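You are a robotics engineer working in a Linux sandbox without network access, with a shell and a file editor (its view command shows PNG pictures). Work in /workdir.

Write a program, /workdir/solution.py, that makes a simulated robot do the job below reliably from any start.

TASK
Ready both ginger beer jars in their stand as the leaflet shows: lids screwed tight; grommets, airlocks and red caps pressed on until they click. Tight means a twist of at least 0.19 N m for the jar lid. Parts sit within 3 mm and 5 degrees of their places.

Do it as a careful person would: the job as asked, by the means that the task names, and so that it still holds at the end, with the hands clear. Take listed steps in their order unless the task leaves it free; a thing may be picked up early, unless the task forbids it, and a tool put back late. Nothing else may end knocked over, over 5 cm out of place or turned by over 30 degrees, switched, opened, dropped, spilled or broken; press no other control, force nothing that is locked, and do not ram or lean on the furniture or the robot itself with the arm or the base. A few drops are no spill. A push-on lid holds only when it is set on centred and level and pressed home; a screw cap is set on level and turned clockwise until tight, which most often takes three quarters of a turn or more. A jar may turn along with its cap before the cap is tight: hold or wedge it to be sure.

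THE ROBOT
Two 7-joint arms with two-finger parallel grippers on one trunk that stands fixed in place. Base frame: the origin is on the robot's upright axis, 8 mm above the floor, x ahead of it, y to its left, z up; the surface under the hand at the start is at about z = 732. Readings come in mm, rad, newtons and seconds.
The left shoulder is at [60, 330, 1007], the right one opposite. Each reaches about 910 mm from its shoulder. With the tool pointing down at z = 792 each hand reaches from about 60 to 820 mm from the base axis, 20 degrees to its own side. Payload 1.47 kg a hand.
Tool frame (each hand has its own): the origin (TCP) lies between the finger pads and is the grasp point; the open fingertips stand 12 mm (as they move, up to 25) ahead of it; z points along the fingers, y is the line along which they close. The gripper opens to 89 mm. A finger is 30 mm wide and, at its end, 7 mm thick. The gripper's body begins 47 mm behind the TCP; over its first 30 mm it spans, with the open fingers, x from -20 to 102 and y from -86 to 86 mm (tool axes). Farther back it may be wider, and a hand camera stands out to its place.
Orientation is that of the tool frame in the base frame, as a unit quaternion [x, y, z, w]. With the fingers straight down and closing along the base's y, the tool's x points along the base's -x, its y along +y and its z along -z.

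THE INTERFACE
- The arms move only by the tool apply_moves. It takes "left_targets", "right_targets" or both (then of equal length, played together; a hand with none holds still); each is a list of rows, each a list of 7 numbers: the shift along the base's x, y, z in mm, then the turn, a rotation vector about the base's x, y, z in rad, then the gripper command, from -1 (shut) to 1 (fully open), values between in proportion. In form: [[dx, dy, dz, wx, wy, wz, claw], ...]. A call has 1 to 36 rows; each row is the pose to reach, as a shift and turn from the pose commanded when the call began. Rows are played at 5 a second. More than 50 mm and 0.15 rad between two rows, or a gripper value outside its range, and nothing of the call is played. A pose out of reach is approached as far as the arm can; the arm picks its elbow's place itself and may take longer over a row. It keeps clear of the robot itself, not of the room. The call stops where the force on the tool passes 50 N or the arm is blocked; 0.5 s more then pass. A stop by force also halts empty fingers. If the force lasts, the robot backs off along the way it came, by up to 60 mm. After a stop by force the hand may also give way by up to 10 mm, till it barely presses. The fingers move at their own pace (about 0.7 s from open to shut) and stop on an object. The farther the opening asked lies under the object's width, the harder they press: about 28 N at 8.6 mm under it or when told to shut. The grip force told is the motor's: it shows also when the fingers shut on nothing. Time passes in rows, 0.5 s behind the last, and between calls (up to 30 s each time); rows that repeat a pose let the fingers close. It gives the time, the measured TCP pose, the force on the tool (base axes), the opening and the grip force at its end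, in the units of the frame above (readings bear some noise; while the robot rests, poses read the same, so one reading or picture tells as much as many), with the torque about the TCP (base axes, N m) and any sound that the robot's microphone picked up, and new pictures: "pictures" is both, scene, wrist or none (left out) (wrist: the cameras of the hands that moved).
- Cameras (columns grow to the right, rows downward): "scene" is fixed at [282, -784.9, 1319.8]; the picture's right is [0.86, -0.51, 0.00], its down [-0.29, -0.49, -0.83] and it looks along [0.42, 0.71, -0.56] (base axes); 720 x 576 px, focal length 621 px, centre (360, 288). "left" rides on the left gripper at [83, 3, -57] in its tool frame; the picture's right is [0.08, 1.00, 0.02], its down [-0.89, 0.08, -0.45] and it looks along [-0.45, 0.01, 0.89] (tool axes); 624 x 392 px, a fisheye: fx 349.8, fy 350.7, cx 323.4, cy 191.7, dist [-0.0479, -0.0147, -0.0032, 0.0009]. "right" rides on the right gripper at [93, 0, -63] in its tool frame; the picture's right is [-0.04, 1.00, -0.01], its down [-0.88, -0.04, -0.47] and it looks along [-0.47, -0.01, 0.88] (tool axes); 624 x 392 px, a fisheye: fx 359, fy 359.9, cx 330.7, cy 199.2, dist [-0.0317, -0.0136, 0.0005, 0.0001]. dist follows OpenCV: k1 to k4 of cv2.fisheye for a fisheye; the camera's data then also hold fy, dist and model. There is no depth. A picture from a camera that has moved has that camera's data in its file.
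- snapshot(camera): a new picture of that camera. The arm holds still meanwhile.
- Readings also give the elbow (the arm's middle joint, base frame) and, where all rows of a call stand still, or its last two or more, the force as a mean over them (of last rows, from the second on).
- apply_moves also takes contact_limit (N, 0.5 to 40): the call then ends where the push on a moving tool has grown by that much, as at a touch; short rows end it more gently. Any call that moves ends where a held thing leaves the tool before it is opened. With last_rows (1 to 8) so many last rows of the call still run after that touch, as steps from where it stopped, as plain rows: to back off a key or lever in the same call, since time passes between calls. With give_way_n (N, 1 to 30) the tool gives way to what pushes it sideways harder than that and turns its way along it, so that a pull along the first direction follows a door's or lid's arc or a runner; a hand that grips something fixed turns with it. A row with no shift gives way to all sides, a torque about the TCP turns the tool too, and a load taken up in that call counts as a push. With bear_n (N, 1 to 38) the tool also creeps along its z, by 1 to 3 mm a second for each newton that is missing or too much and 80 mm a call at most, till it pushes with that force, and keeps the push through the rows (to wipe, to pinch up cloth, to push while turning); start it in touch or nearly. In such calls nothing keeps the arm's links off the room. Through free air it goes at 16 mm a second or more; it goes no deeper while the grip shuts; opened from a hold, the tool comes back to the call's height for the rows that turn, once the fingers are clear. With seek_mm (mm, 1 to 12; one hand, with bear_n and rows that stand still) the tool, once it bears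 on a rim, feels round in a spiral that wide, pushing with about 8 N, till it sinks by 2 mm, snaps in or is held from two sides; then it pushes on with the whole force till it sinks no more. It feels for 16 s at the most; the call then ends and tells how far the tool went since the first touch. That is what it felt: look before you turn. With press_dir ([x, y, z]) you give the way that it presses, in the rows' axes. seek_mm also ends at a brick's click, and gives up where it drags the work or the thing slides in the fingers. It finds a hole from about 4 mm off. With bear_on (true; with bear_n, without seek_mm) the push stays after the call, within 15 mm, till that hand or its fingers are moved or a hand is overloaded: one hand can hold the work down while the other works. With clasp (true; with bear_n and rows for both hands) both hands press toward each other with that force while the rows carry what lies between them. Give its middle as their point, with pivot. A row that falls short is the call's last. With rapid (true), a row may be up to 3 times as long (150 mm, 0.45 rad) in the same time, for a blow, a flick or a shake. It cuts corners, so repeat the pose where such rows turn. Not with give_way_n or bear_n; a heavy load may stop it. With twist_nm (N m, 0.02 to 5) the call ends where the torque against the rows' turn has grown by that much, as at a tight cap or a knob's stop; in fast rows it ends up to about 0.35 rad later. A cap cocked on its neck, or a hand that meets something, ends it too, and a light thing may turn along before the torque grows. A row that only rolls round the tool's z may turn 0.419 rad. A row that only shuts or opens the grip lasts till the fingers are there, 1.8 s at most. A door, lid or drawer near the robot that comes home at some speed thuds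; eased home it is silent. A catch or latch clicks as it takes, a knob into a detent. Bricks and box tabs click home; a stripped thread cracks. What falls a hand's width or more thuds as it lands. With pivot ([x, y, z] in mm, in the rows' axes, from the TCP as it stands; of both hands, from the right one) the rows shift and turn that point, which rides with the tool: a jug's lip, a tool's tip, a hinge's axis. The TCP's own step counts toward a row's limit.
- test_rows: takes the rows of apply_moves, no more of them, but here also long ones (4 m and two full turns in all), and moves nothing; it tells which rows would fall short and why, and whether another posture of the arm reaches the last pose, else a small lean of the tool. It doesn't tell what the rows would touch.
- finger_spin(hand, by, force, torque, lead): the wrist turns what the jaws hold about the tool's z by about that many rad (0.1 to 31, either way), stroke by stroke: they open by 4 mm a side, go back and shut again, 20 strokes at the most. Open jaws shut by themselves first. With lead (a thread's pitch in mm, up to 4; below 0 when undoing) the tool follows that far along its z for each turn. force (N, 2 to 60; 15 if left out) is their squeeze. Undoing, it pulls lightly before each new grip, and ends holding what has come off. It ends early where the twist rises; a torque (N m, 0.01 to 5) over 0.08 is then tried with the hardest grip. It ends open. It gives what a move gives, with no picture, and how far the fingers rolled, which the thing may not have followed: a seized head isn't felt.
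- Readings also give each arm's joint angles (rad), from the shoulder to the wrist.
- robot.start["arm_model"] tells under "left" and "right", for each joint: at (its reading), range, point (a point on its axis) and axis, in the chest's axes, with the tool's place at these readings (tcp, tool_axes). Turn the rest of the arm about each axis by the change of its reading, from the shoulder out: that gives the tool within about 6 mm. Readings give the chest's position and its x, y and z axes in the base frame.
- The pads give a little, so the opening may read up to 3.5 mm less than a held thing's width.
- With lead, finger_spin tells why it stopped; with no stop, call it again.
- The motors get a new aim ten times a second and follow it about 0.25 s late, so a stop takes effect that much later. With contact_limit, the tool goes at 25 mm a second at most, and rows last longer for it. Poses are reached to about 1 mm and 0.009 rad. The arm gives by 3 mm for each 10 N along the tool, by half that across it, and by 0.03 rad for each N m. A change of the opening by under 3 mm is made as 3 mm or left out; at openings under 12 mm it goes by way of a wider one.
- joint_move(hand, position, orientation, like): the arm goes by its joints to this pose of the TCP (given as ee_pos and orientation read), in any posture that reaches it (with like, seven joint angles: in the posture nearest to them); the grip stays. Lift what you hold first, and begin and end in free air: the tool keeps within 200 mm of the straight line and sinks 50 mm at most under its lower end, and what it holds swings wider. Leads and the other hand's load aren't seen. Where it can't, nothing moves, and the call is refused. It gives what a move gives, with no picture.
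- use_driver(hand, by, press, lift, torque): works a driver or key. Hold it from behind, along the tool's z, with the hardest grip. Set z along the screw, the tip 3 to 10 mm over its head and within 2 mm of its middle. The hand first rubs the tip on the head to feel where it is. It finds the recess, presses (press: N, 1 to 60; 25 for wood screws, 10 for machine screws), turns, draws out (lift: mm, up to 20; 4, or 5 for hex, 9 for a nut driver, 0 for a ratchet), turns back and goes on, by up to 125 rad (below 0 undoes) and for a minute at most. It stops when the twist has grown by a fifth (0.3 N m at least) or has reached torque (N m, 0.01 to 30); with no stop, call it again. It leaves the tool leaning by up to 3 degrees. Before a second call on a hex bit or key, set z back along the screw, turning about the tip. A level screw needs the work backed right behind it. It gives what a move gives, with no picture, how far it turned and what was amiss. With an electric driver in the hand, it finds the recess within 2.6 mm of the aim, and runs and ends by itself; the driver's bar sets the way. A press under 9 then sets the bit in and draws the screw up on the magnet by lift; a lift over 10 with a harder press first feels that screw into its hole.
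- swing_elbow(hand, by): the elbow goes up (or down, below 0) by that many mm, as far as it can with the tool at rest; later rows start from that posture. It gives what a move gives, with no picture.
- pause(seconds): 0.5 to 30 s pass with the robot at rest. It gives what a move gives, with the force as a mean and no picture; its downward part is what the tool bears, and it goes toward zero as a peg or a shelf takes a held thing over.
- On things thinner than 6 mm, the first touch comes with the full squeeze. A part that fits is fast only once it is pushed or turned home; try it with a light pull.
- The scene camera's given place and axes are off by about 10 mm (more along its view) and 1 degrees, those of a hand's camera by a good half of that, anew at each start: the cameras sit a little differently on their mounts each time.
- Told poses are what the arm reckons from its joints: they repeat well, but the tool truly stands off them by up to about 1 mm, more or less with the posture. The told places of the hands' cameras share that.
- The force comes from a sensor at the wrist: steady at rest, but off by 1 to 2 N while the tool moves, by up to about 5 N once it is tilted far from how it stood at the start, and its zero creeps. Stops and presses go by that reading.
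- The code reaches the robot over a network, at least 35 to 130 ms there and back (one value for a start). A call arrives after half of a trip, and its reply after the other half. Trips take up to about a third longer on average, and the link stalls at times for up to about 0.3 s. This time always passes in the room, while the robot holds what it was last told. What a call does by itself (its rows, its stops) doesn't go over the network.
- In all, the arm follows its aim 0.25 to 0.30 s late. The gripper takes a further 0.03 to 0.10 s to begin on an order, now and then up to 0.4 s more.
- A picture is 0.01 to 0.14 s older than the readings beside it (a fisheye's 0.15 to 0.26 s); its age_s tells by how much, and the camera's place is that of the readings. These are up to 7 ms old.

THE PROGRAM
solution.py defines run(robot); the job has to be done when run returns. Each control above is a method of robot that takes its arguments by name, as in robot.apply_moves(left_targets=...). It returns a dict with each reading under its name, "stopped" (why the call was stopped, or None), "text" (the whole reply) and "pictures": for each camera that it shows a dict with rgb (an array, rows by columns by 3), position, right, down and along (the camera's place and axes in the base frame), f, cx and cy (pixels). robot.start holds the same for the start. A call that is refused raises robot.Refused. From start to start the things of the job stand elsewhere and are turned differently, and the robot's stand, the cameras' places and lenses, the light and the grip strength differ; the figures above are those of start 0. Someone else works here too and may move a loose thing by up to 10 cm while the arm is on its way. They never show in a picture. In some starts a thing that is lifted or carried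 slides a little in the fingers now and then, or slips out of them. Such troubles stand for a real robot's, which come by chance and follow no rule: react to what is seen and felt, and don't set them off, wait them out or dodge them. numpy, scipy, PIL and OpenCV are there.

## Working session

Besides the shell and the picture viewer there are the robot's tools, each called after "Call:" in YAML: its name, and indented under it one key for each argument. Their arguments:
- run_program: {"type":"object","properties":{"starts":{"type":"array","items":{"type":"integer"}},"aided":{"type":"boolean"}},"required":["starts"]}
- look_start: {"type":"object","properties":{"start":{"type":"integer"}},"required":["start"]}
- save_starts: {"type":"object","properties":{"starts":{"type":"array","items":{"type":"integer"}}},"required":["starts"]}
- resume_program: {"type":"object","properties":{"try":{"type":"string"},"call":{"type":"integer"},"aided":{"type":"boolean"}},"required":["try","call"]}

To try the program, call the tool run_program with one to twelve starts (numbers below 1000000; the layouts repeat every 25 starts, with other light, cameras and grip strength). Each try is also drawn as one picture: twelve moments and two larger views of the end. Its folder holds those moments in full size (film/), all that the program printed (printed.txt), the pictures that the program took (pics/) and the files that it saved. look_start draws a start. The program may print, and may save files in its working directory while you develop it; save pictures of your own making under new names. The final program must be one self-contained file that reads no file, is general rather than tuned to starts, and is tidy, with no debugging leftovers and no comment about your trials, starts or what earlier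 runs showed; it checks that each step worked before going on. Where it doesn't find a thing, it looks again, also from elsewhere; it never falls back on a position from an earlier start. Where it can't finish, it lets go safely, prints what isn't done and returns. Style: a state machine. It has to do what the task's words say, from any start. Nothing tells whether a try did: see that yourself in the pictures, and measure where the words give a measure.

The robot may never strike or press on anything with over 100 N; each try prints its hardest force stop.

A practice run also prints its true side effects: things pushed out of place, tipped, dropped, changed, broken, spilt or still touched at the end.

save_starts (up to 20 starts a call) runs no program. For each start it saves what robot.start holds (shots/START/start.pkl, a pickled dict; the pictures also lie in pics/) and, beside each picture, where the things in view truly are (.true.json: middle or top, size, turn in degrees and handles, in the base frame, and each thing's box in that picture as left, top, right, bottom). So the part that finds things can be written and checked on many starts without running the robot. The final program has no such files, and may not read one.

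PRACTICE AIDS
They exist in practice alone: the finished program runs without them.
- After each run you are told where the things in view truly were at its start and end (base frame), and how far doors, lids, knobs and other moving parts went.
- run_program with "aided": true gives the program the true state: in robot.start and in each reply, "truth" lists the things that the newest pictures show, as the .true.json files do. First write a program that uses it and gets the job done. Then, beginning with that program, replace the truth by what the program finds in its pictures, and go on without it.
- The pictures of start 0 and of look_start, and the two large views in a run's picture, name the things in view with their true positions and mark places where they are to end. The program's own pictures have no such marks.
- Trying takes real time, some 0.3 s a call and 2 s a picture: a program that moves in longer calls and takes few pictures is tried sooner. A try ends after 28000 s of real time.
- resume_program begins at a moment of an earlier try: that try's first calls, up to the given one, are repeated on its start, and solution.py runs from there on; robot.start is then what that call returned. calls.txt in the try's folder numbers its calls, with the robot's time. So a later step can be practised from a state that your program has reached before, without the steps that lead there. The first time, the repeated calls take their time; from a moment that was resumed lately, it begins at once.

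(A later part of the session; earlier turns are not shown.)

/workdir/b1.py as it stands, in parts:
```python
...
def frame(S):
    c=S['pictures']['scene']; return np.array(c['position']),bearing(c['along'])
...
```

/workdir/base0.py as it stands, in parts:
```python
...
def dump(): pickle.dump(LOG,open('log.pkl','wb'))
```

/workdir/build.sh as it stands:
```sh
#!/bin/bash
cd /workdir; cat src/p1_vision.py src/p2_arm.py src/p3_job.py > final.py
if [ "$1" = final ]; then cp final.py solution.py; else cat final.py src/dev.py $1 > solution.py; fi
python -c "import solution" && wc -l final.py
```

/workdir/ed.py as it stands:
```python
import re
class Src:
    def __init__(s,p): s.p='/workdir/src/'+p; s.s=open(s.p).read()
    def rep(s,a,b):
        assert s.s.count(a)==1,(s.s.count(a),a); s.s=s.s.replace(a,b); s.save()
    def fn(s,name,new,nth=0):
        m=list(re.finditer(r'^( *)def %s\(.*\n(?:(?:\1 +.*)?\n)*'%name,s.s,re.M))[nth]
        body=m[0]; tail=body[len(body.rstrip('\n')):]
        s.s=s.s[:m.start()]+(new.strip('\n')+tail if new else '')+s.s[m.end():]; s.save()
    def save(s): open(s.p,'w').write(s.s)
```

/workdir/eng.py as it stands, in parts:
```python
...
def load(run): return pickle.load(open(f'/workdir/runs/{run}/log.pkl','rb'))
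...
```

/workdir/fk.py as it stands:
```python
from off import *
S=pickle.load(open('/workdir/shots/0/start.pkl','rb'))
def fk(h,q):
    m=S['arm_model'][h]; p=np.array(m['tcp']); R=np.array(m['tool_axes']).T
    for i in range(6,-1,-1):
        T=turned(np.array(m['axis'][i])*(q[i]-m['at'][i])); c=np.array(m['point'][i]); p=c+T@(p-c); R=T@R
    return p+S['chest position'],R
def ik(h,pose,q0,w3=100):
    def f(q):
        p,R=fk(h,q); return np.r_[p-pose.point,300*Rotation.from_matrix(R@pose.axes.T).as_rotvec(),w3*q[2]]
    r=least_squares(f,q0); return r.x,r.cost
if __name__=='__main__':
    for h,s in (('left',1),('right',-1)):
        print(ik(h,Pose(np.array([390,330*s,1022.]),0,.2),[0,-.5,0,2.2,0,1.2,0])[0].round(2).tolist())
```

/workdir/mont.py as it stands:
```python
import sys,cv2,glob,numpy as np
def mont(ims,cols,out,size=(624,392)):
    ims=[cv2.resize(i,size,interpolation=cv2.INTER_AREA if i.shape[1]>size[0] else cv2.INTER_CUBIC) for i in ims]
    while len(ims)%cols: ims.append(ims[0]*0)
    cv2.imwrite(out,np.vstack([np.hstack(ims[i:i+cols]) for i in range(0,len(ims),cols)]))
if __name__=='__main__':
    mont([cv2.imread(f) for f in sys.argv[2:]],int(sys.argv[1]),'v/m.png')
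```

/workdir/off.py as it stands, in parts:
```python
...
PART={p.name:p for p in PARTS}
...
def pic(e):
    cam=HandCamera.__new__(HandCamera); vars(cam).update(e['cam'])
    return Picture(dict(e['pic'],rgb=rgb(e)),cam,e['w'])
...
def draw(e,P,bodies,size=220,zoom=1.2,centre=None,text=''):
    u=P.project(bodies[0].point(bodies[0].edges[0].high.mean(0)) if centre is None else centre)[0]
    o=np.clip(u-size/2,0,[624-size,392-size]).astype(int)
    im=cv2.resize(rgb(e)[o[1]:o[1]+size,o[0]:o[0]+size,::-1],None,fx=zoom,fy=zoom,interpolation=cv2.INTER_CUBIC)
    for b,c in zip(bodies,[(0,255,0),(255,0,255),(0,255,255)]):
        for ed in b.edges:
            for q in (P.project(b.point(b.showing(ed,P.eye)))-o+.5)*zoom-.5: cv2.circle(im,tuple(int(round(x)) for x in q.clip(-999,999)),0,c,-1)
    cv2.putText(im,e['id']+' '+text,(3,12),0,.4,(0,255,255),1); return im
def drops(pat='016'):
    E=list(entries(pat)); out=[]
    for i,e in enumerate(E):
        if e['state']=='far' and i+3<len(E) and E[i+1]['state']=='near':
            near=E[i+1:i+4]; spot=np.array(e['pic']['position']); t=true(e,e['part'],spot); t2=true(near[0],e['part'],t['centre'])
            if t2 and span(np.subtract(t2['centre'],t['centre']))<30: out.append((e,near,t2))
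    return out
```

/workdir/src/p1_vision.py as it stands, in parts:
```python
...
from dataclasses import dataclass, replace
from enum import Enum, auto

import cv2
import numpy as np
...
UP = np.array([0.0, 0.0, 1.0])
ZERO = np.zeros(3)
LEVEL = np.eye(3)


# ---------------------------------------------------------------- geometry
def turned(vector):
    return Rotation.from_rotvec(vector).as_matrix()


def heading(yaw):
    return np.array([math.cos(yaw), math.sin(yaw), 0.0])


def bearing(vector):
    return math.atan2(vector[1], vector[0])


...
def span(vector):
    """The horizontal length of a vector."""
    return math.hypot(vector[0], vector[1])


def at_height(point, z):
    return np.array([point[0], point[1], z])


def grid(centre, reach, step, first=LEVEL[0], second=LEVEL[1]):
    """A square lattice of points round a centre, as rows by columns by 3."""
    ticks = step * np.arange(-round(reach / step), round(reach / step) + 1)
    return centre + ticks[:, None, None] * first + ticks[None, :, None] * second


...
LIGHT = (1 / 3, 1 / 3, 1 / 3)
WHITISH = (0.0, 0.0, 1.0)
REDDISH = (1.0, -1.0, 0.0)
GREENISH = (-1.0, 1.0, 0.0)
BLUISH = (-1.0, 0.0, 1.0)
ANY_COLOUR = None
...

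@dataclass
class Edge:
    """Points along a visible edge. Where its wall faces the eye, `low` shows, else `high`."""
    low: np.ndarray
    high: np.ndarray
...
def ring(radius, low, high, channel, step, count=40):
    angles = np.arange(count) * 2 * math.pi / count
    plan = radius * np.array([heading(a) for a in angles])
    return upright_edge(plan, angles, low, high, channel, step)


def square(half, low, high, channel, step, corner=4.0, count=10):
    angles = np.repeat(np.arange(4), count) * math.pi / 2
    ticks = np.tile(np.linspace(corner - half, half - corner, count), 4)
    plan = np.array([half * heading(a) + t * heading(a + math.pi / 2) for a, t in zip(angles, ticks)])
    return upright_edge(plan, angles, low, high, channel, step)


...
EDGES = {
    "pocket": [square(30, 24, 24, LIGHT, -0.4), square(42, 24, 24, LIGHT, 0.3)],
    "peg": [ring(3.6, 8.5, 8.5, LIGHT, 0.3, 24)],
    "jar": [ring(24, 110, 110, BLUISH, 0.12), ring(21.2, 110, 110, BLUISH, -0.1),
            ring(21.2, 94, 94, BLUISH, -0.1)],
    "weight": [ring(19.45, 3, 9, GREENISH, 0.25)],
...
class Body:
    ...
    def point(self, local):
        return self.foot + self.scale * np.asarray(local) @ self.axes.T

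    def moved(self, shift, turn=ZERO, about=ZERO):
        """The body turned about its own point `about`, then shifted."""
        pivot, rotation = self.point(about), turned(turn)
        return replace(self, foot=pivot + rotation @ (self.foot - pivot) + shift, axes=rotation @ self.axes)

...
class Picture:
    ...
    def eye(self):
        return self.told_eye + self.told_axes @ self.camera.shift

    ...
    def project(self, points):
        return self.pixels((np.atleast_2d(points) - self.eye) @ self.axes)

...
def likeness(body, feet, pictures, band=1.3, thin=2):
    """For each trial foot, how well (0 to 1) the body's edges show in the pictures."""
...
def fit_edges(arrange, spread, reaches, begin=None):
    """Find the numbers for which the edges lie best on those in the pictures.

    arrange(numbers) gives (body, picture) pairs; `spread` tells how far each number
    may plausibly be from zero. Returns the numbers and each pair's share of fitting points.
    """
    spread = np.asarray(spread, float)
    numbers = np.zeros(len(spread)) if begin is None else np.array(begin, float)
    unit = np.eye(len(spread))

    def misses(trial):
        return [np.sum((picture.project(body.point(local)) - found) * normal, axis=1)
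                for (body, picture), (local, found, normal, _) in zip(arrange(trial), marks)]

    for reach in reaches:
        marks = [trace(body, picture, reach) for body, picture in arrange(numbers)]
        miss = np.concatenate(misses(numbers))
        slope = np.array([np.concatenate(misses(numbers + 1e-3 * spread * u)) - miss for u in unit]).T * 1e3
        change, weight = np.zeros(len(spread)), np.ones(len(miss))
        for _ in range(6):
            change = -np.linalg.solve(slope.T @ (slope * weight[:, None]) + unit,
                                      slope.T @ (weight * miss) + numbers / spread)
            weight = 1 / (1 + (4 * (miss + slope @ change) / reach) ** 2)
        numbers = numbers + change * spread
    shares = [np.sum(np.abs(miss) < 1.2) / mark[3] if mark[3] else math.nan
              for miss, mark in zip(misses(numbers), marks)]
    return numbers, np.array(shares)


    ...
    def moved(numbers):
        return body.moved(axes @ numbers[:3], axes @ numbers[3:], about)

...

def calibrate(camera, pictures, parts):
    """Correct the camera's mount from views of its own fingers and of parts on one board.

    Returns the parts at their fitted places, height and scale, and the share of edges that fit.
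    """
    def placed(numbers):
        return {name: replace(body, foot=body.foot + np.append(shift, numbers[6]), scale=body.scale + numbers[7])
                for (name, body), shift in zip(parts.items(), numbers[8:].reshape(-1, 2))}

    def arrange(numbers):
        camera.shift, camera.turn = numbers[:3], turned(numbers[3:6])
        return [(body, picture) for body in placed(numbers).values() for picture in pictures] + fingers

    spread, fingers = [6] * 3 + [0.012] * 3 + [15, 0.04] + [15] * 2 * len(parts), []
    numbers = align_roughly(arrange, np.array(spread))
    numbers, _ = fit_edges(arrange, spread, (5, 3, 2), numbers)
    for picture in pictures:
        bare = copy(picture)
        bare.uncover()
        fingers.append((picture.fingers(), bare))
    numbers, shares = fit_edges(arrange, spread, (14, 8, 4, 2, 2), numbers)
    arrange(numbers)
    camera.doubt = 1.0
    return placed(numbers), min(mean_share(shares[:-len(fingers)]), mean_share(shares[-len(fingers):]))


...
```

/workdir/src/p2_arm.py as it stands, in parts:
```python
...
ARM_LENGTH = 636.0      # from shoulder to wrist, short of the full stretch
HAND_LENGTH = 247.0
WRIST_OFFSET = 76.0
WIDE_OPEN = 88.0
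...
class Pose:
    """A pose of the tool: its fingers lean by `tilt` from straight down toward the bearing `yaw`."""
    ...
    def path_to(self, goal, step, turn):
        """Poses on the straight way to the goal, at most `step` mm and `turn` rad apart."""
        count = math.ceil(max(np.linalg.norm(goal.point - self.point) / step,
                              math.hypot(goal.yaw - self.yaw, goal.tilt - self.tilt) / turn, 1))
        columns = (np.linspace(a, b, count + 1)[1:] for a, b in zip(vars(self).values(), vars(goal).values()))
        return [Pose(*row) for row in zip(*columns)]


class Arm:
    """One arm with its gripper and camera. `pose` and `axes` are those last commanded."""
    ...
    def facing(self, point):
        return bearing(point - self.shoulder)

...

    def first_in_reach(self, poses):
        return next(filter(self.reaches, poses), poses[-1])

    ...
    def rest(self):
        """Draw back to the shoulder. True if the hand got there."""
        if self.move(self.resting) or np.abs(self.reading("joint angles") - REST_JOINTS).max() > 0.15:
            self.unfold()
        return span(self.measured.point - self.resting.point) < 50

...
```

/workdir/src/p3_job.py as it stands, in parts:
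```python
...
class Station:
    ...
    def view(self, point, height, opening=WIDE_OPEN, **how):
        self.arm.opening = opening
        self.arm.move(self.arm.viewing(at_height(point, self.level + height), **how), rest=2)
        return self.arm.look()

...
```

View /workdir/v/m.png

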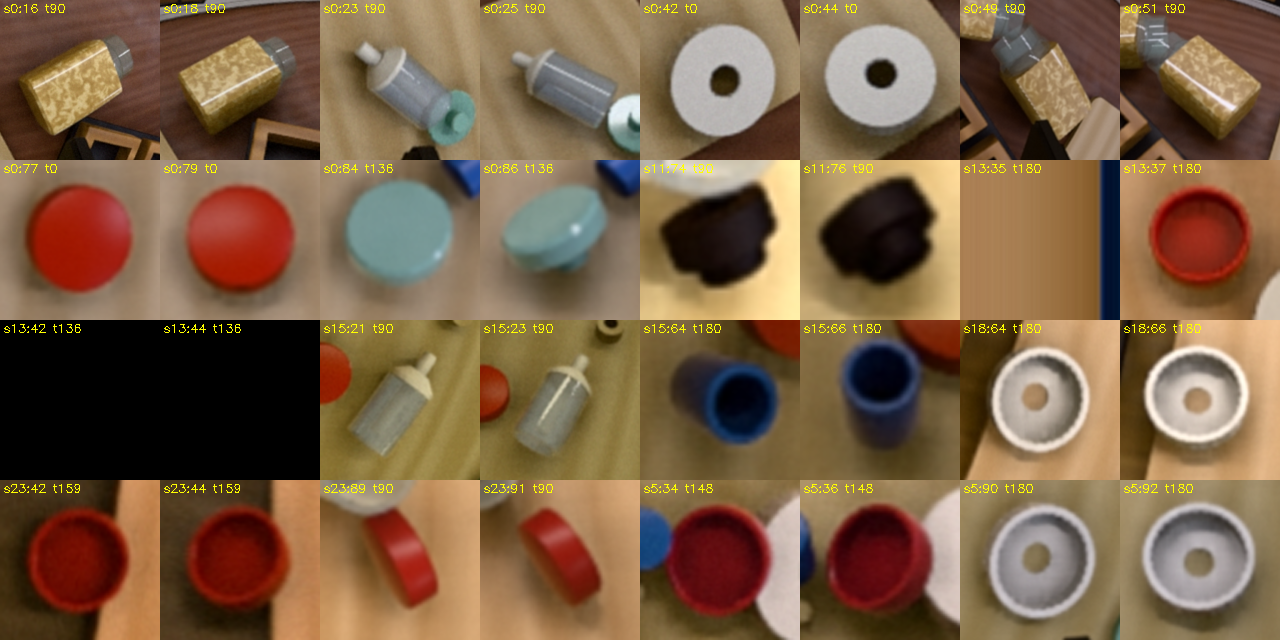

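```bash
cd /workdir && cat > e1.py <<'E'
from ed import Src
s=Src('p1_vision.py')
s.rep('''

@dataclass
class Body:''','''

# The inner edge of the rim of each part that is open underneath.
MOUTHS = {"lid": [ring(24.5, 0, 0, LIGHT, -0.15)], "float": [ring(7.8, 0, 0, WHITISH, -0.2)],
          "cap": [ring(16.2, 0, 0, LIGHT, -0.12)]}


@dataclass
class Piece:
    """A convex piece of a part, given by points on its surface."""
    points: np.ndarray
    channel: tuple
    step: float


def lathed(channel, step, *profile):
    """A round piece, from pairs of radius and height."""
    return Piece(np.concatenate([ring(radius, z, z, channel, step).low for radius, z in profile]), channel, step)


SOLIDS = {
    "jar": [Piece(np.concatenate([square(29, z, z, None, 0, corner=6).low for z in (0, 82)]), ANY_COLOUR, 0.3),
            lathed(BLUISH, 0.12, (24, 82), (24, 110))],
    "weight": [lathed(GREENISH, 0.25, (17.5, 0), (19.45, 3), (19.45, 9)), lathed(GREENISH, 0.25, (7, 9), (7, 22))],
    "lid": [lathed(WHITISH, 0.35, (28.5, 0), (28.5, 16))],
    "grommet": [lathed(LIGHT, -0.9, (11.7, 6), (11.7, 14.6)), lathed(LIGHT, -0.9, (7, 0), (7.5, 6))],
    "airlock": [lathed(BLUISH, 0.2, (16.1, 22.5), (16.1, 68)), lathed(WHITISH, 0.2, (5, 15), (16.1, 22.5)),
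                lathed(WHITISH, 0.2, (4.6, 0), (5, 15))],
    "float": [lathed(BLUISH, 0.8, (9.9, 0), (9.9, 29.5))],
    "cap": [lathed(REDDISH, 0.55, (18.75, 0), (18.75, 12))],
}


def silhouette(pieces, eye, count=70):
    """The edges that outline the pieces as seen from the eye, all in the part's own frame."""
    toward = eye / np.linalg.norm(eye)
    plane = np.linalg.svd(toward[None])[2][1:]
    plane[1] = np.cross(toward, plane[0])

    def flat(points):
        return np.float32(points @ plane.T / (1 - points @ eye / (eye @ eye))[:, None])

    hulls = [piece.points[cv2.convexHull(flat(piece.points), returnPoints=False)[:, 0]] for piece in pieces]
    spacing, edges = cv2.arcLength(flat(hulls[0]), True) / count, []
    for piece, hull in zip(pieces, hulls):
        sides = np.roll(hull, -1, axis=0) - hull
        ends = np.append(0, np.cumsum(np.linalg.norm(flat(hull + sides) - flat(hull), axis=1)))
        share, side = np.modf(np.interp(np.arange(spacing / 2, ends[-1], spacing), ends, np.arange(len(ends))))
        side = side.astype(int)
        points = hull[side] + share[:, None] * sides[side]
        others = [flat(other) for other in hulls if other is not hull]
        free = [all(cv2.pointPolygonTest(other, spot, True) < -1 for other in others) for spot in flat(points).tolist()]
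        if sum(free) > 3:
            points, along = points[free], unit(sides[side][free])
            edges.append(Edge(points, points, unit(np.cross(along, eye - points)), along, piece.channel, piece.step))
    return edges


@dataclass
class Body:''')
s.rep('''def at_height(''','''def unit(vectors):
    return vectors / np.linalg.norm(vectors, axis=-1, keepdims=True)


def at_height(''')
s.rep('''    unit = np.eye(len(spread))''','''    ones = np.eye(len(spread))''')
s.rep("for u in unit]","for u in ones]"); s.rep("weight[:, None]) + unit,","weight[:, None]) + ones,")
s.rep('''def calibrate(''','''class Tumbled:
    """The search for a part that may lie in any posture on one of the given levels."""

    def __init__(self, name, scale, levels):
        self.name, self.scale, self.levels = name, scale, np.array(levels)
        self.points = np.concatenate([piece.points for piece in SOLIDS[name]])
        self.middle = SOLIDS[name][0].points.mean(axis=0)

    def postures(self, spot, level, leans, headings):
        """The part resting on a level with its middle over the spot, in each of these postures."""
        for lean in leans:
            for k in range(headings if self.name == "jar" or abs(math.sin(lean)) > 0.1 else 1):
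                axes = turned(2 * math.pi * k / headings * UP) @ turned((0, lean, 0))
                body = Body(EDGES[self.name], ZERO, axes, self.scale)
                yield body.moved(at_height(spot - body.point(self.middle), level - self.lowest(body)))

    def lowest(self, body):
        return body.point(self.points)[:, 2].min()

    def outlined(self, body, picture):
        return replace(body, edges=silhouette(SOLIDS[self.name], (picture.eye - body.foot) @ body.axes / body.scale))

    def slide(self, body, pictures, reach, step, band):
        """The body's best likeness within `reach` of its place, and the body there."""
        feet = grid(body.foot, reach, step)
        scores = np.mean([likeness(self.outlined(body, picture), feet, [picture], band, 2 if reach else 1)
                          for picture in pictures], axis=0)
        return scores.max(), replace(body, foot=feet[np.unravel_index(scores.argmax(), scores.shape)])

    def hint(self, picture, spot, reach):
        """The likeness and the middle of the best match round the spot."""
        score, body = max((self.slide(body, [picture], reach, 3, 3.5)
                           for body in self.postures(spot, self.levels.mean(), (0, math.pi / 2), 18)), key=first)
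        return score, body.point(self.middle)

    def fit(self, body, pictures):
        """The body's likeness once it is shifted and turned to fit the pictures, and the body then."""
        for reaches in ((8, 5), (5, 3), (3, 2), (2,)):
            views = [(self.outlined(body, picture), picture) for picture in pictures]
            change, _ = fit_edges(lambda n: [(view.moved(n[:3], n[3:], self.middle), picture) for view, picture in views],
                                  [5] * 3 + [0.2] * 3, reaches)
            body = body.moved(change[:3], change[3:], self.middle)
        afloat = np.abs(self.lowest(body) - self.levels).min()
        return self.slide(body, pictures, 0, 1, 0.5)[0] - 0.03 * min(afloat, 5), body

    def flipped(self, body):
        return body.moved(ZERO, math.pi * body.axes[:, 1], self.middle)

    def gaping(self, body, pictures):
        """How much the pictures speak for the part being open at the body's foot."""
        mouth = replace(body, edges=MOUTHS[self.name])
        return sum(max(0, unit(picture.eye - body.foot) @ -body.axes[:, 2] - 0.2)
                   * (likeness(mouth, body.foot, [picture], 1.1, 1) - 0.35) for picture in pictures)

    def pose(self, pictures, spot):
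        """The likeness and the pose of the part that several pictures show near the spot."""
        matches = [self.slide(body, pictures, 14, 2, 1.6) for level in self.levels
                   for body in self.postures(spot, level, np.linspace(0, math.pi, 5), 24)]
        fits = [self.fit(body, pictures) for _, body in sorted(matches, key=first)[-8:]]
        score, body = max(fits, key=first)
        if self.name in MOUTHS:
            return score, max((body, self.flipped(body)), key=lambda one: self.gaping(one, pictures))
        return max((score, body), self.fit(self.flipped(body), pictures), key=first)


def calibrate(''')
s.rep("from enum import Enum, auto\n","from enum import Enum, auto\nfrom operator import itemgetter\n")
s.rep("LEVEL = np.eye(3)\n","LEVEL = np.eye(3)\nfirst = itemgetter(0)\n")
E
python e1.py; ./build.sh; cat > b6.py <<'E'
from off import *
from multiprocessing import Pool
D=[d for d in drops() if len(sys.argv)<2 or d[0]['part'] in sys.argv[1:]]
def one(i):
    far,near,t=D[i]; c=np.array(t['centre'],float); T=Tumbled(far['part'],far['scale'],(far['level'],far['level']-10)); P=[pic(e) for e in near]
    if not all(0<p.project(c)[0][0]<624 and 0<p.project(c)[0][1]<392 for p in P) or t['centre'][2]<700: return None
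    t0=time.time(); F=pic(far); hs,h=T.hint(F,at_height(F.eye,far['level']),170); t1=time.time()
    ok=span(h-c)<22; sc,b=T.pose(P,h if ok else c); mid=b.point(PART[far['part']].height/2*UP)
    bad=abs(math.degrees(b.lean)-t['tilt'])>7 or np.linalg.norm(mid-c)>2.5
    g='gape %.2f %.2f'%(T.gaping(b,P),T.gaping(T.flipped(b),P)) if T.name in MOUTHS else ''
    return far['part'],'%s %-7s t%3d hint %.2f d%3d | %.2f lean %3.0f err %s %s %s'%(far['id'][3:],far['part'],t['tilt'],hs,span(h-c),sc,math.degrees(b.lean),mid-c,g,'BAD' if bad else ''),bad or not ok,[draw(e,p,[T.outlined(b,p)],200,1.,c) for e,p in zip(near,P)] if bad else [],sc,hs,(t1-t0,time.time()-t1)
R=sorted([r for r in Pool(2).map(one,range(len(D))) if r],key=first)
for r in R:
    if r[2] or len(sys.argv)>1: print(r[1])
for n in PART:
    g=[r for r in R if r[0]==n and not r[2]]
    if g: print(n,len(g),'score min %.2f'%min(r[4] for r in g),'hint min %.2f'%min(r[5] for r in g),np.mean([r[6] for r in g],0))
ims=sum([r[3] for r in R],[])
if ims: mont(ims[:24],6,'v/m.png',(200,200))
E
rm -f v/m.png; timeout 570 python b6.py
```

```text
1342 final.py
s0:22 airlock t 90 hint 0.98 d 37 | 0.50 lean  90 err [-0.2  0.6 -1. ]  
s0:55 airlock t  0 hint 1.00 d 95 | 0.45 lean   1 err [ 0.5 -0.7  0.2]  
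s11:20 airlock t  0 hint 1.00 d 81 | 0.58 lean   0 err [ 0.4 -0.1 -1. ]  
s11:59 airlock t  0 hint 1.00 d 56 | 0.54 lean   2 err [ 1.1 -0.9 -0.2]  
s13:54 airlock t 66 hint 1.00 d 82 | 0.62 lean  65 err [ 0.7  0.4 -0.5]  
s15:20 airlock t 90 hint 1.00 d103 | 0.63 lean  92 err [ 0.6 -0.8 -2. ]  
s15:56 airlock t 90 hint 1.00 d 92 | 0.62 lean  91 err [0.9 0.4 0.3]  
s18:40 airlock t 91 hint 1.00 d121 | 0.50 lean  91 err [ 0.7 -0.1 -0.8]  
s23:20 airlock t  0 hint 1.00 d104 | 0.49 lean   2 err [-0.6 -0.3 -0.2]  
s23:67 airlock t  0 hint 1.00 d106 | 0.47 lean   1 err [ 0.6 -0.7 -0.6]  
s5:17 airlock t 91 hint 1.00 d113 | 0.66 lean  91 err [-0.3 -0.  -1. ]  
s5:54 airlock t 90 hint 1.00 d 70 | 0.65 lean  91 err [ 0.1  0.3 -1. ]  
s8:20 airlock t 90 hint 1.00 d 62 | 0.67 lean  90 err [0.4 1.  0.9]  
s8:48 airlock t 90 hint 1.00 d 86 | 0.62 lean  91 err [ 0.3 -0.2 -0.5]  
s0:76 cap     t  0 hint 1.00 d  2 | 0.54 lean 176 err [ 0.7 -0.  -1.4] gape 0.19 0.00 BAD
s13:70 cap     t  0 hint 1.00 d  2 | 0.75 lean 179 err [ 0.8 -0.6 -0.9] gape 0.24 0.00 BAD
s23:41 cap     t159 hint 1.00 d  3 | 0.46 lean 167 err [-0.3  0.7 -0.5] gape 0.63 0.00 BAD
s5:75 cap     t180 hint 1.00 d  3 | 0.41 lean 165 err [0.3 0.  1. ] gape 0.52 0.00 BAD
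s18:47 float   t 89 hint 1.00 d  1 | 0.48 lean  91 err [ 0.4  0.5 -2.7] gape 0.03 -0.01 BAD
s15:28 grommet t  0 hint 0.97 d  2 | 0.54 lean  23 err [ 1.2 -0.5  1.2]  BAD
s5:68 grommet t180 hint 1.00 d  0 | 0.56 lean 170 err [ 0.7  0.7 -0.5]  BAD
s0:15 jar     t 90 hint 1.00 d 92 | 0.76 lean  90 err [ 0.9 -1.2 -1.7]  
s0:48 jar     t 90 hint 1.00 d102 | 0.74 lean  90 err [ 0.1  0.4 -0.4]  
s13:15 jar     t  0 hint 1.00 d200 | 0.80 lean   0 err [ 0.4 -0.6 -0.2]  
s23:55 lid     t  0 hint 1.00 d  1 | 0.61 lean  21 err [-0.4 -2.2  3.8] gape 0.00 -1.08 BAD
s0:83 weight  t136 hint 1.00 d  5 | 0.39 lean  40 err [6.1 3.7 8.2]  BAD
s11:87 weight  t  0 hint 1.00 d  2 | 0.52 lean 178 err [ 1.1 -0.3 -9.8]  BAD
s5:40 weight  t  0 hint 1.00 d  2 | 0.52 lean 174 err [ 0.2  0.  -9. ]  BAD
weight 8 score min 0.42 hint min 0.98 [2.5 2.4]
lid 10 score min 0.54 hint min 0.98 [1.8 1.7]
grommet 6 score min 0.54 hint min 0.99 [2.1 2.1]
float 12 score min 0.41 hint min 0.97 [1.9 1.9]
cap 3 score min 0.38 hint min 0.99 [1.9 1.6]
```

```bash
cd /workdir && cat > e1.py <<'E'
from ed import Src
import re
s=Src('p1_vision.py')
s.rep('''

def silhouette(''','''
# The angles from upright, in degrees, at which each part can come to rest.
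LEANS = dict.fromkeys(SOLIDS, (0, 90, 180)) | {"jar": (0, 90), "weight": (0, 90, 136), "grommet": (0, 55, 90, 180)}


def silhouette(''')
a=s.s.index('class Tumbled'); b=s.s.index('def calibrate(')
s.s=s.s[:a]+'''class Tumbled:
    """The search for a part that may lie in any posture on one of the given levels."""

    def __init__(self, name, scale, levels):
        self.name, self.scale, self.levels = name, scale, np.array(levels)
        self.points = np.concatenate([piece.points for piece in SOLIDS[name]])
        self.middle = SOLIDS[name][0].points.mean(axis=0)

    def resting(self, spot, level, lean, headings):
        """The part at rest with its middle over the spot, turned each of so many ways."""
        for k in range(headings if lean % 180 or self.name == "jar" else 1):
            axes = turned(2 * math.pi * k / headings * UP) @ turned((0, math.radians(lean), 0))
            body = Body(EDGES[self.name], ZERO, axes, self.scale)
            yield body.moved(at_height(spot - body.point(self.middle), level - self.lowest(body)))

    def lowest(self, body):
        return body.point(self.points)[:, 2].min()

    def afloat(self, body):
        """How far the body is above the nearest level."""
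        return min(self.lowest(body) - self.levels, key=abs)

    def outlined(self, body, picture):
        return replace(body, edges=silhouette(SOLIDS[self.name], (picture.eye - body.foot) @ body.axes / body.scale))

    def scores(self, body, feet, pictures, band, thin=1):
        return np.mean([likeness(self.outlined(body, picture), feet, [picture], band, thin) for picture in pictures], 0)

    def matches(self, bodies, pictures, reach, step):
        """Each body's best likeness within `reach` of its place, with the body there; the best first."""
        found = []
        for body in bodies:
            feet = grid(body.foot, reach, step).reshape(-1, 3)
            scores = self.scores(body, feet, pictures, 0.8 * step)
            found.append((scores.max(), replace(body, foot=feet[scores.argmax()])))
        return sorted(found, key=first, reverse=True)

    def hints(self, picture, spot, reach):
        """Likeness and middle of the best matches that one picture shows round the spot."""
        level, shifts = self.levels.mean(), grid(ZERO, reach, 3)

        def postures(place, headings):
            return [body for lean in (0, 90) for body in self.resting(place, level, lean, headings)]

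        rough = np.max([self.scores(body, body.foot + shifts, [picture], 2.5, 2) for body in postures(spot, 24)], 0)
        peaks = np.where(rough == maximum_filter(rough, 9), rough, 0).ravel()
        places = spot + shifts.reshape(-1, 3)[peaks.argsort()[-10:]]
        found = [self.matches(postures(place, 48), [picture], 8, 1.2)[0] for place in places]
        return [(score, body.point(self.middle)) for score, body in sorted(found, key=first, reverse=True)]

    def fit(self, body, pictures):
        """The body shifted and turned to fit the pictures. Only a slender part shows how it slopes."""
        slope = 0.1 if np.ptp(self.points[:, 2]) > np.ptp(self.points[:, 0]) else 1e-6
        for reaches in ((8, 5), (5, 3), (3, 2)):
            views = [(self.outlined(body, picture), picture) for picture in pictures]
            change, _ = fit_edges(lambda n: [(view.moved(n[:3], n[3:], self.middle), shot) for view, shot in views],
                                  (5, 5, 5, slope, slope, 0.2), reaches)
            body = body.moved(change[:3], change[3:], self.middle)
        return body

    def gaping(self, body, pictures):
        """How much the pictures speak for the part being open at the body's foot."""
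        mouth = replace(body, edges=MOUTHS[self.name])
        return sum(max(0, unit(picture.eye - body.foot) @ -body.axes[:, 2] - 0.2)
                   * (likeness(mouth, body.foot, [picture], 1.1, 1) - 0.35) for picture in pictures)

    def pose(self, pictures, spot):
        """The likeness and the pose of the part that several pictures show near the spot."""
        fits = [self.fit(body, pictures) for level in self.levels for lean in LEANS[self.name]
                for _, body in self.matches(self.resting(spot, level, lean, 24), pictures, 14, 2)[:3]]
        body = max(fits, key=lambda one: self.scores(one, one.foot, pictures, 0.5) - 0.02 * min(abs(self.afloat(one)), 5))
        if self.name in MOUTHS:
            flipped = body.moved(ZERO, math.pi * body.axes[:, 1], self.middle)
            body = max((body, flipped), key=lambda one: self.gaping(one, pictures))
        return self.scores(body, body.foot, pictures, 1.3), body


'''+s.s[b:]; s.save()
E
python e1.py; ./build.sh; python - <<'E'
s=open('/workdir/b6.py').read()
s=s.replace("hs,h=T.hint(F,at_height(F.eye,far['level']),170)","H=T.hints(F,at_height(F.eye,far['level']),170); hs,h=H[0]; h2=max([a for a,p in H if span(p-c)>25]+[0])")
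s=s.replace("sc,hs,(t1-t0,time.time()-t1)","sc,hs,(t1-t0,time.time()-t1),h2,(i,b.foot,b.axes),T.afloat(b)").replace("np.mean([r[6] for r in g],0))","'false max %.2f'%max(r[7] for r in g),np.mean([r[6] for r in g],0),np.array([r[9] for r in g]))")
s+="pickle.dump([r[8] for r in R],open('v/fits.pkl','wb'))\n"
open('/workdir/b6.py','w').write(s)
E
rm -f v/m.png; timeout 570 python b6.py
```

```text
1357 final.pymultiprocessing.pool.RemoteTraceback: 
"""
Traceback (most recent call last):
  File "/workdir/b6.py", line 10, in one
    g='gape %.2f %.2f'%(T.gaping(b,P),T.gaping(T.flipped(b),P)) if T.name in MOUTHS else ''
                                               ^^^^^^^^^
AttributeError: 'Tumbled' object has no attribute 'flipped'
"""

The above exception was the direct cause of the following exception:

Traceback (most recent call last):
  File "/workdir/b6.py", line 12, in <module>
    R=sorted([r for r in Pool(2).map(one,range(len(D))) if r],key=first)
                         ~~~~~~~~~~~^^^^^^^^^^^^^^^^^^^
AttributeError: 'Tumbled' object has no attribute 'flipped'
```

```bash
cd /workdir && sed -i 's/T.flipped(b)/b.moved(ZERO,math.pi*b.axes[:,1],T.middle)/' b6.py; timeout 575 python b6.py
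```

```text
multiprocessing.pool.RemoteTraceback: 
"""
Traceback (most recent call last):
  File "/workdir/b6.py", line 9, in one
    bad=abs(math.degrees(b.lean)-t['tilt'])>7 or np.linalg.norm(mid-c)>2.5
                         ^^^^^^
  File "/workdir/final.py", line 245, in lean
    return math.acos(min(1.0, self.axes[2, 2]))
           ~~~~~~~~~^^^^^^^^^^^^^^^^^^^^^^^^^^^
ValueError: math domain error
"""

The above exception was the direct cause of the following exception:

Traceback (most recent call last):
  File "/workdir/b6.py", line 12, in <module>
    R=sorted([r for r in Pool(2).map(one,range(len(D))) if r],key=first)
                         ~~~~~~~~~~~^^^^^^^^^^^^^^^^^^^
ValueError: math domain error
```

```bash
cd /workdir && sed -i 's/return math.acos(min(1.0, self.axes\[2, 2\]))/return math.atan2(span(self.axes[:, 2]), self.axes[2, 2])/' src/p1_vision.py; ./build.sh; timeout 575 python b6.py 2>&1 | tail -40
```

```text
1357 final.py
s0:22 airlock t 90 hint 1.00 d 36 | 0.78 lean  89 err [-0.1  0.6 -0.4]  
s0:55 airlock t  0 hint 1.00 d 98 | 0.88 lean   2 err [ 0.5 -0.9  0.2]  
s11:20 airlock t  0 hint 1.00 d 79 | 0.88 lean   0 err [ 0.3  0.2 -1. ]  
s11:59 airlock t  0 hint 1.00 d 54 | 0.88 lean   2 err [ 1.3 -0.7 -0.2]  
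s13:54 airlock t 66 hint 1.00 d 87 | 0.85 lean  65 err [ 0.7  0.4 -0.4]  
s15:20 airlock t 90 hint 0.98 d103 | 0.97 lean  91 err [ 0.6 -0.4 -1.2]  
s15:56 airlock t 90 hint 0.97 d 96 | 0.92 lean  91 err [0.9 0.5 0.4]  
s18:40 airlock t 91 hint 1.00 d124 | 0.85 lean  90 err [ 0.7 -0.2 -0.6]  
s23:20 airlock t  0 hint 1.00 d102 | 0.84 lean   2 err [-0.6 -0.3 -0.2]  
s23:67 airlock t  0 hint 1.00 d107 | 0.84 lean   1 err [ 1.1  0.1 -0.6]  
s5:17 airlock t 91 hint 1.00 d111 | 0.93 lean  90 err [-0.3 -0.  -0.5]  
s5:54 airlock t 90 hint 1.00 d 73 | 0.96 lean  90 err [ 0.   0.3 -0.8]  
s8:20 airlock t 90 hint 1.00 d 65 | 0.86 lean  90 err [0.3 1.  0.7]  
s8:48 airlock t 90 hint 1.00 d 89 | 0.96 lean  90 err [ 0.4 -0.2 -0.2]  
s0:76 cap     t  0 hint 0.90 d  0 | 0.99 lean 180 err [ 0.7 -0.  -1.5] gape 0.31 0.00 BAD
s13:70 cap     t  0 hint 1.00 d  1 | 1.00 lean 180 err [ 0.8 -0.6 -0.9] gape 0.27 0.00 BAD
s23:41 cap     t159 hint 0.71 d  1 | 0.94 lean 180 err [-0.2  0.7 -1.3] gape 0.66 0.00 BAD
s5:33 cap     t148 hint 0.93 d  0 | 0.83 lean 180 err [-0.5  0.  -3. ] gape 0.75 0.00 BAD
s18:47 float   t 89 hint 0.85 d  0 | 0.98 lean  91 err [ 0.4  0.6 -2.6] gape 0.03 -0.01 BAD
s0:15 jar     t 90 hint 0.77 d135 | 0.96 lean  90 err [ 0.9 -1.2 -1.7]  
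s0:48 jar     t 90 hint 0.72 d 99 | 0.90 lean  90 err [ 0.1  0.4 -0.4]  
s13:15 jar     t  0 hint 0.79 d209 | 0.98 lean   0 err [ 0.4 -0.6 -0.2]  
s15:78 weight  t 27 hint 0.83 d  2 | 0.65 lean 136 err [-1.4 -3.7 -3.9]  BAD
s23:48 weight  t136 hint 0.55 d 32 | 0.85 lean 136 err [ 0.6 -0.1  1.3]  
s8:66 weight  t 23 hint 0.85 d  1 | 0.84 lean 136 err [ 3.1  0.9 -5.9]  BAD
weight 8 score min 0.85 hint min 0.52 false max 0.66 [5.8 2.2] [-1.3  0.5 -1.   0.9  1.4  0.4  0.5 -0.4]
lid 11 score min 0.80 hint min 0.91 false max 0.69 [4.4 1. ] [-0.2 -0.1 -0.4 -0.8  0.5  1.9  0.3  0.6 -0.6  0.3  0.6]
grommet 8 score min 0.89 hint min 0.77 false max 0.46 [5.  2.5] [-0.2 -0.6 -1.5  1.5 -0.6 -0.6 -0.7  0.2]
float 12 score min 0.69 hint min 0.74 false max 0.46 [4.2 1.1] [-3.2  0.3 -0.6  0.5 -0.8 -0.6  0.4 -0.7 -1.2 -0.7 -0.7 -0.4]
cap 3 score min 0.82 hint min 0.70 false max 0.32 [4.5 1. ] [-1.  -0.4 -0. ]
```

```bash
cd /workdir && cat > b7.py <<'E'
from off import *
D=drops(); np.set_printoptions(precision=0)
for i,foot,axes in pickle.load(open('v/fits.pkl','rb')):
    far,near,t=D[i]; n=far['part']
    if n not in MOUTHS: continue
    T=Tumbled(n,far['scale'],(0,)); b=Body(EDGES[n],foot,axes,far['scale']); P=[pic(e) for e in near]; R=PART[n].radius; ch=dict(cap=(1,0,0),float=WHITISH,lid=LIGHT)[n]
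    for k,bb in enumerate((b,b.moved(ZERO,math.pi*b.axes[:,1],T.middle))):
        w=np.array([unit(p.eye-bb.foot)@-bb.axes[:,2] for p in P]); Q=[p for p,x in zip(P,w) if x>.25]
        if not Q or (n=='lid' and i%3): continue
        print(far['id'][3:],n,t['tilt'],'foot' if k==0 else 'top ','%.2f'%w.max(),np.array([100*likeness(replace(bb,edges=[ring(R-d,0,0,ch,-.2)]),bb.foot,Q,.9,1) for d in np.arange(1,5.1,.5)]).astype(int))
E
python b7.py
```

```text
s0:76 cap 0 foot 0.95 [-51 -50 -42 -31 -20 -11  -5  -2   0]
s11:80 cap 0 top  0.94 [-11 -26 -26 -18  -9  -3   0   0   0]
s13:70 cap 0 foot 0.95 [-56 -56 -48 -33 -19  -9  -3  -1   0]
s23:41 cap 159 foot 0.94 [-11   4  24  40  52  58  58  46  30]
s23:88 cap 90 foot 0.32 [76 83 84 85 85 82 77 66 53]
s5:33 cap 148 foot 0.94 [25 34 41 43 40 36 29 23 14]
s5:75 cap 180 foot 0.95 [16 37 59 75 83 81 65 29 -8]
s0:62 float 89 top  0.30 [20 22 23 24 22 18 14  9  5]
s11:27 float 89 top  0.28 [-10  -6  -3  -2   0   0   3   8  16]
s11:66 float 89 foot 0.30 [88 89 86 74 52 38 34 35 35]
s13:26 float 90 top  0.29 [ 8 13 17 16 11  3  0  4  9]
s13:61 float 89 top  0.30 [-38 -31 -25 -14   0   7  10   5   1]
s15:63 float 180 foot 0.93 [-30  58  96  99 100 100 100  88  61]
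s18:47 float 89 foot 0.33 [56 54 50 49 49 51 49 42 34]
s23:27 float 89 foot 0.27 [30 30 34 42 50 57 56 52 46]
s23:74 float 89 foot 0.33 [84 83 80 75 66 58 51 44 35]
s5:24 float 0 top  0.95 [-82 -82 -66 -41 -20  -9  -4  -3  -3]
s5:61 float 90 top  0.28 [30 29 26 24 22 20 18 15 13]
s8:27 float 180 foot 0.94 [-25  41  93 100 100 100  99  94  74]
s8:55 float 89 top  0.37 [11 10  8  7  6  6  5  4  3]
s0:41 lid 0 top  0.94 [-97 -74 -35 -10   0   1   1   0   0]
s15:85 lid 4 top  0.94 [-84 -69 -34 -11   0   2   1   0   0]
s8:73 lid 180 foot 0.94 [-98 -72 -17  33  73  94  99  99  96]
```

```bash
cd /workdir && cat > e1.py <<'E'
from ed import Src
s=Src('p1_vision.py')
s.rep('''MOUTHS = {"lid": [ring(24.5, 0, 0, LIGHT, -0.15)], "float": [ring(7.8, 0, 0, WHITISH, -0.2)],
          "cap": [ring(16.2, 0, 0, LIGHT, -0.12)]}''','''MOUTHS = {"lid": [ring(24.5, 0, 0, LIGHT, -0.2)], "float": [ring(6.9, 0, 0, BLUE, -0.2)],
          "cap": [ring(15.7, 0, 0, RED, -0.13)]}''')
s.s=s.s.replace('WHITISH','BLUE'); s.rep('BLUE = (0.0, 0.0, 1.0)\n','RED = (1.0, 0.0, 0.0)\nBLUE = (0.0, 0.0, 1.0)\n')
s.rep('"weight": (0, 90, 136)','"weight": (0, 25, 90, 136)'); s.rep('[picture], 1.1, 1) - 0.35','[picture], 0.9, 1) - 0.35')
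a=Src('p2_arm.py')
a.rep('''HAND_LENGTH = 247.0
''','''UPPER_ARM = 297.7
FOREARM = 351.2
FOREARM_CRANK = 0.22    # between the forearm's axis and the line from elbow to wrist
HAND_LENGTH = 247.0
''')
a.rep('''    def first_in_reach(''','''    def supple(self, pose):
        """Whether the wrist stays bent and short of its stop, so that the elbow need not swing out."""
        along = pose.axes[:, 2]
        outer = heading(self.facing(pose.point))
        for _ in range(3):
            wrist = pose.point - HAND_LENGTH * along - WRIST_OFFSET * outer - self.shoulder
            length = np.linalg.norm(wrist)
            corner = math.acos(min(1.0, (length ** 2 + FOREARM ** 2 - UPPER_ARM ** 2) / (2 * length * FOREARM)))
            slope = math.asin(wrist[2] / length) - corner - FOREARM_CRANK
            forearm = math.cos(slope) * heading(bearing(wrist)) + math.sin(slope) * UP
            outer = unit(forearm - (forearm @ along) * along)
        self.dbg = math.acos(forearm @ along), math.acos(outer @ pose.axes[:, 0]), length
        return forearm @ along < math.cos(0.4) and outer @ pose.axes[:, 0] > math.cos(2.85)

    def first_in_reach(''')
E
python e1.py; ./build.sh; cat > b8.py <<'E'
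from fk import *
np.set_printoptions(precision=2)
class R: start=S
A=Arm(R,'left')
for p in ([560,330,775],[680,200,775],[680,200,980]):
  p=np.array(p,float)
  for dy,t in ((0,.2),(0,.45),(1.0,1.05),(1.57,1.05),(2.0,1.05),(-1.57,-.55),(0,-.55),(-2.3,-.55)):
    q=np.array([0,0,0,1.9,0,1.2,0.]); f=A.facing(p)
    for P in Pose(p,f,0.).path_to(Pose(p,f+dy,0.),9,.4)+Pose(p,f+dy,0.).path_to(Pose(p,f+dy,t),9,.15): q,c=ik('left',P,q)
    print(p,dy,t,q[4:],'cost %.0f'%c,A.reaches(P),A.supple(P),np.array(A.dbg))
C=[]
for i in range(25):
    R.start=pickle.load(open(f'shots/{i}/start.pkl','rb'))
    for h in('left','right'): c=Arm(R,h).camera; C.append(np.r_[c.place,c.place-21*c.tool[1]])
C=np.array(C); print(C.min(0),C.max(0),(29-C[:,5]*math.cos(.58)-C[:,3]*math.sin(.58)).min())
E
python b8.py
```

```text
1375 final.py
[560. 330. 775.] 0 0.2 [0.   0.29 0.  ] cost 0 True False [  0.3    0.   376.38]
[560. 330. 775.] 0 0.45 [ 0.   -0.14 -0.  ] cost 0 True False [  0.14   3.14 326.81]
[560. 330. 775.] 1.0 1.05 [-1.55  1.01  2.66] cost 0 True True [  1.01   2.67 395.26]
[560. 330. 775.] 1.57 1.05 [-0.97  1.34  2.57] cost 0 True True [  1.34   2.57 495.02]
[560. 330. 775.] 2.0 1.05 [-0.69  1.65  2.59] cost 0 True True [  1.66   2.59 571.16]
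[560. 330. 775.] -1.57 -0.55 [-0.72  0.9  -0.85] cost 0 True True [  0.9    0.85 450.39]
[560. 330. 775.] 0 -0.55 [0.   1.46 0.  ] cost 0 True True [  1.46   0.   564.51]
[560. 330. 775.] -2.3 -0.55 [-1.24  0.45 -1.09] cost 0 True True [  0.45   1.05 378.08]
[680. 200. 775.] 0 0.2 [0.   0.53 0.  ] cost 0 True True [  0.54   0.   509.85]
[680. 200. 775.] 0 0.45 [0.  0.1 0. ] cost 0 True False [  0.1    0.   459.49]
[680. 200. 775.] 1.0 1.05 [-1.48  0.98  2.4 ] cost 0 True True [  0.98   2.41 507.23]
[680. 200. 775.] 1.57 1.05 [-0.97  1.48  2.28] cost 0 True True [  1.48   2.28 608.91]
[680. 200. 775.] 2.0 1.05 [-0.79  1.91  2.25] cost 529 False True [  1.97   2.26 691.26]
[680. 200. 775.] -1.57 -0.55 [-0.62  1.1  -1.06] cost 0 True True [  1.1    1.06 575.18]
[680. 200. 775.] 0 -0.55 [0.   1.85 0.  ] cost 708 False True [  1.93   0.   697.94]
[680. 200. 775.] -2.3 -0.55 [-0.95  0.54 -1.43] cost 0 True True [  0.54   1.41 496.76]
[680. 200. 980.] 0 0.2 [0.   1.01 0.  ] cost 0 True True [  1.01   0.   547.68]
[680. 200. 980.] 0 0.45 [0.   0.58 0.  ] cost 0 True True [  0.59   0.   485.5 ]
[680. 200. 980.] 1.0 1.05 [-1.26  1.06  2.  ] cost 0 True True [  1.06   2.01 499.58]
[680. 200. 980.] 1.57 1.05 [-0.97  1.68  2.02] cost 0 True True [  1.68   2.03 610.79]
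[680. 200. 980.] 2.0 1.05 [-0.91  2.11  2.01] cost 717 False True [  2.17   2.03 697.23]
[680. 200. 980.] -1.57 -0.55 [-0.54  1.47 -1.28] cost 0 True True [  1.47   1.28 603.64]
[680. 200. 980.] 0 -0.55 [0.  2.1 0. ] cost 2234 False True [  2.21   0.   732.59]
[680. 200. 980.] -2.3 -0.55 [-0.6   0.86 -1.83] cost 0 True True [  0.86   1.83 514.82]
[ 83.4   -6.28 -63.69 102.07  -7.24 -53.16] [ 94.6    6.4  -54.83 112.76   7.94 -43.51] 6.0787671789362605
```

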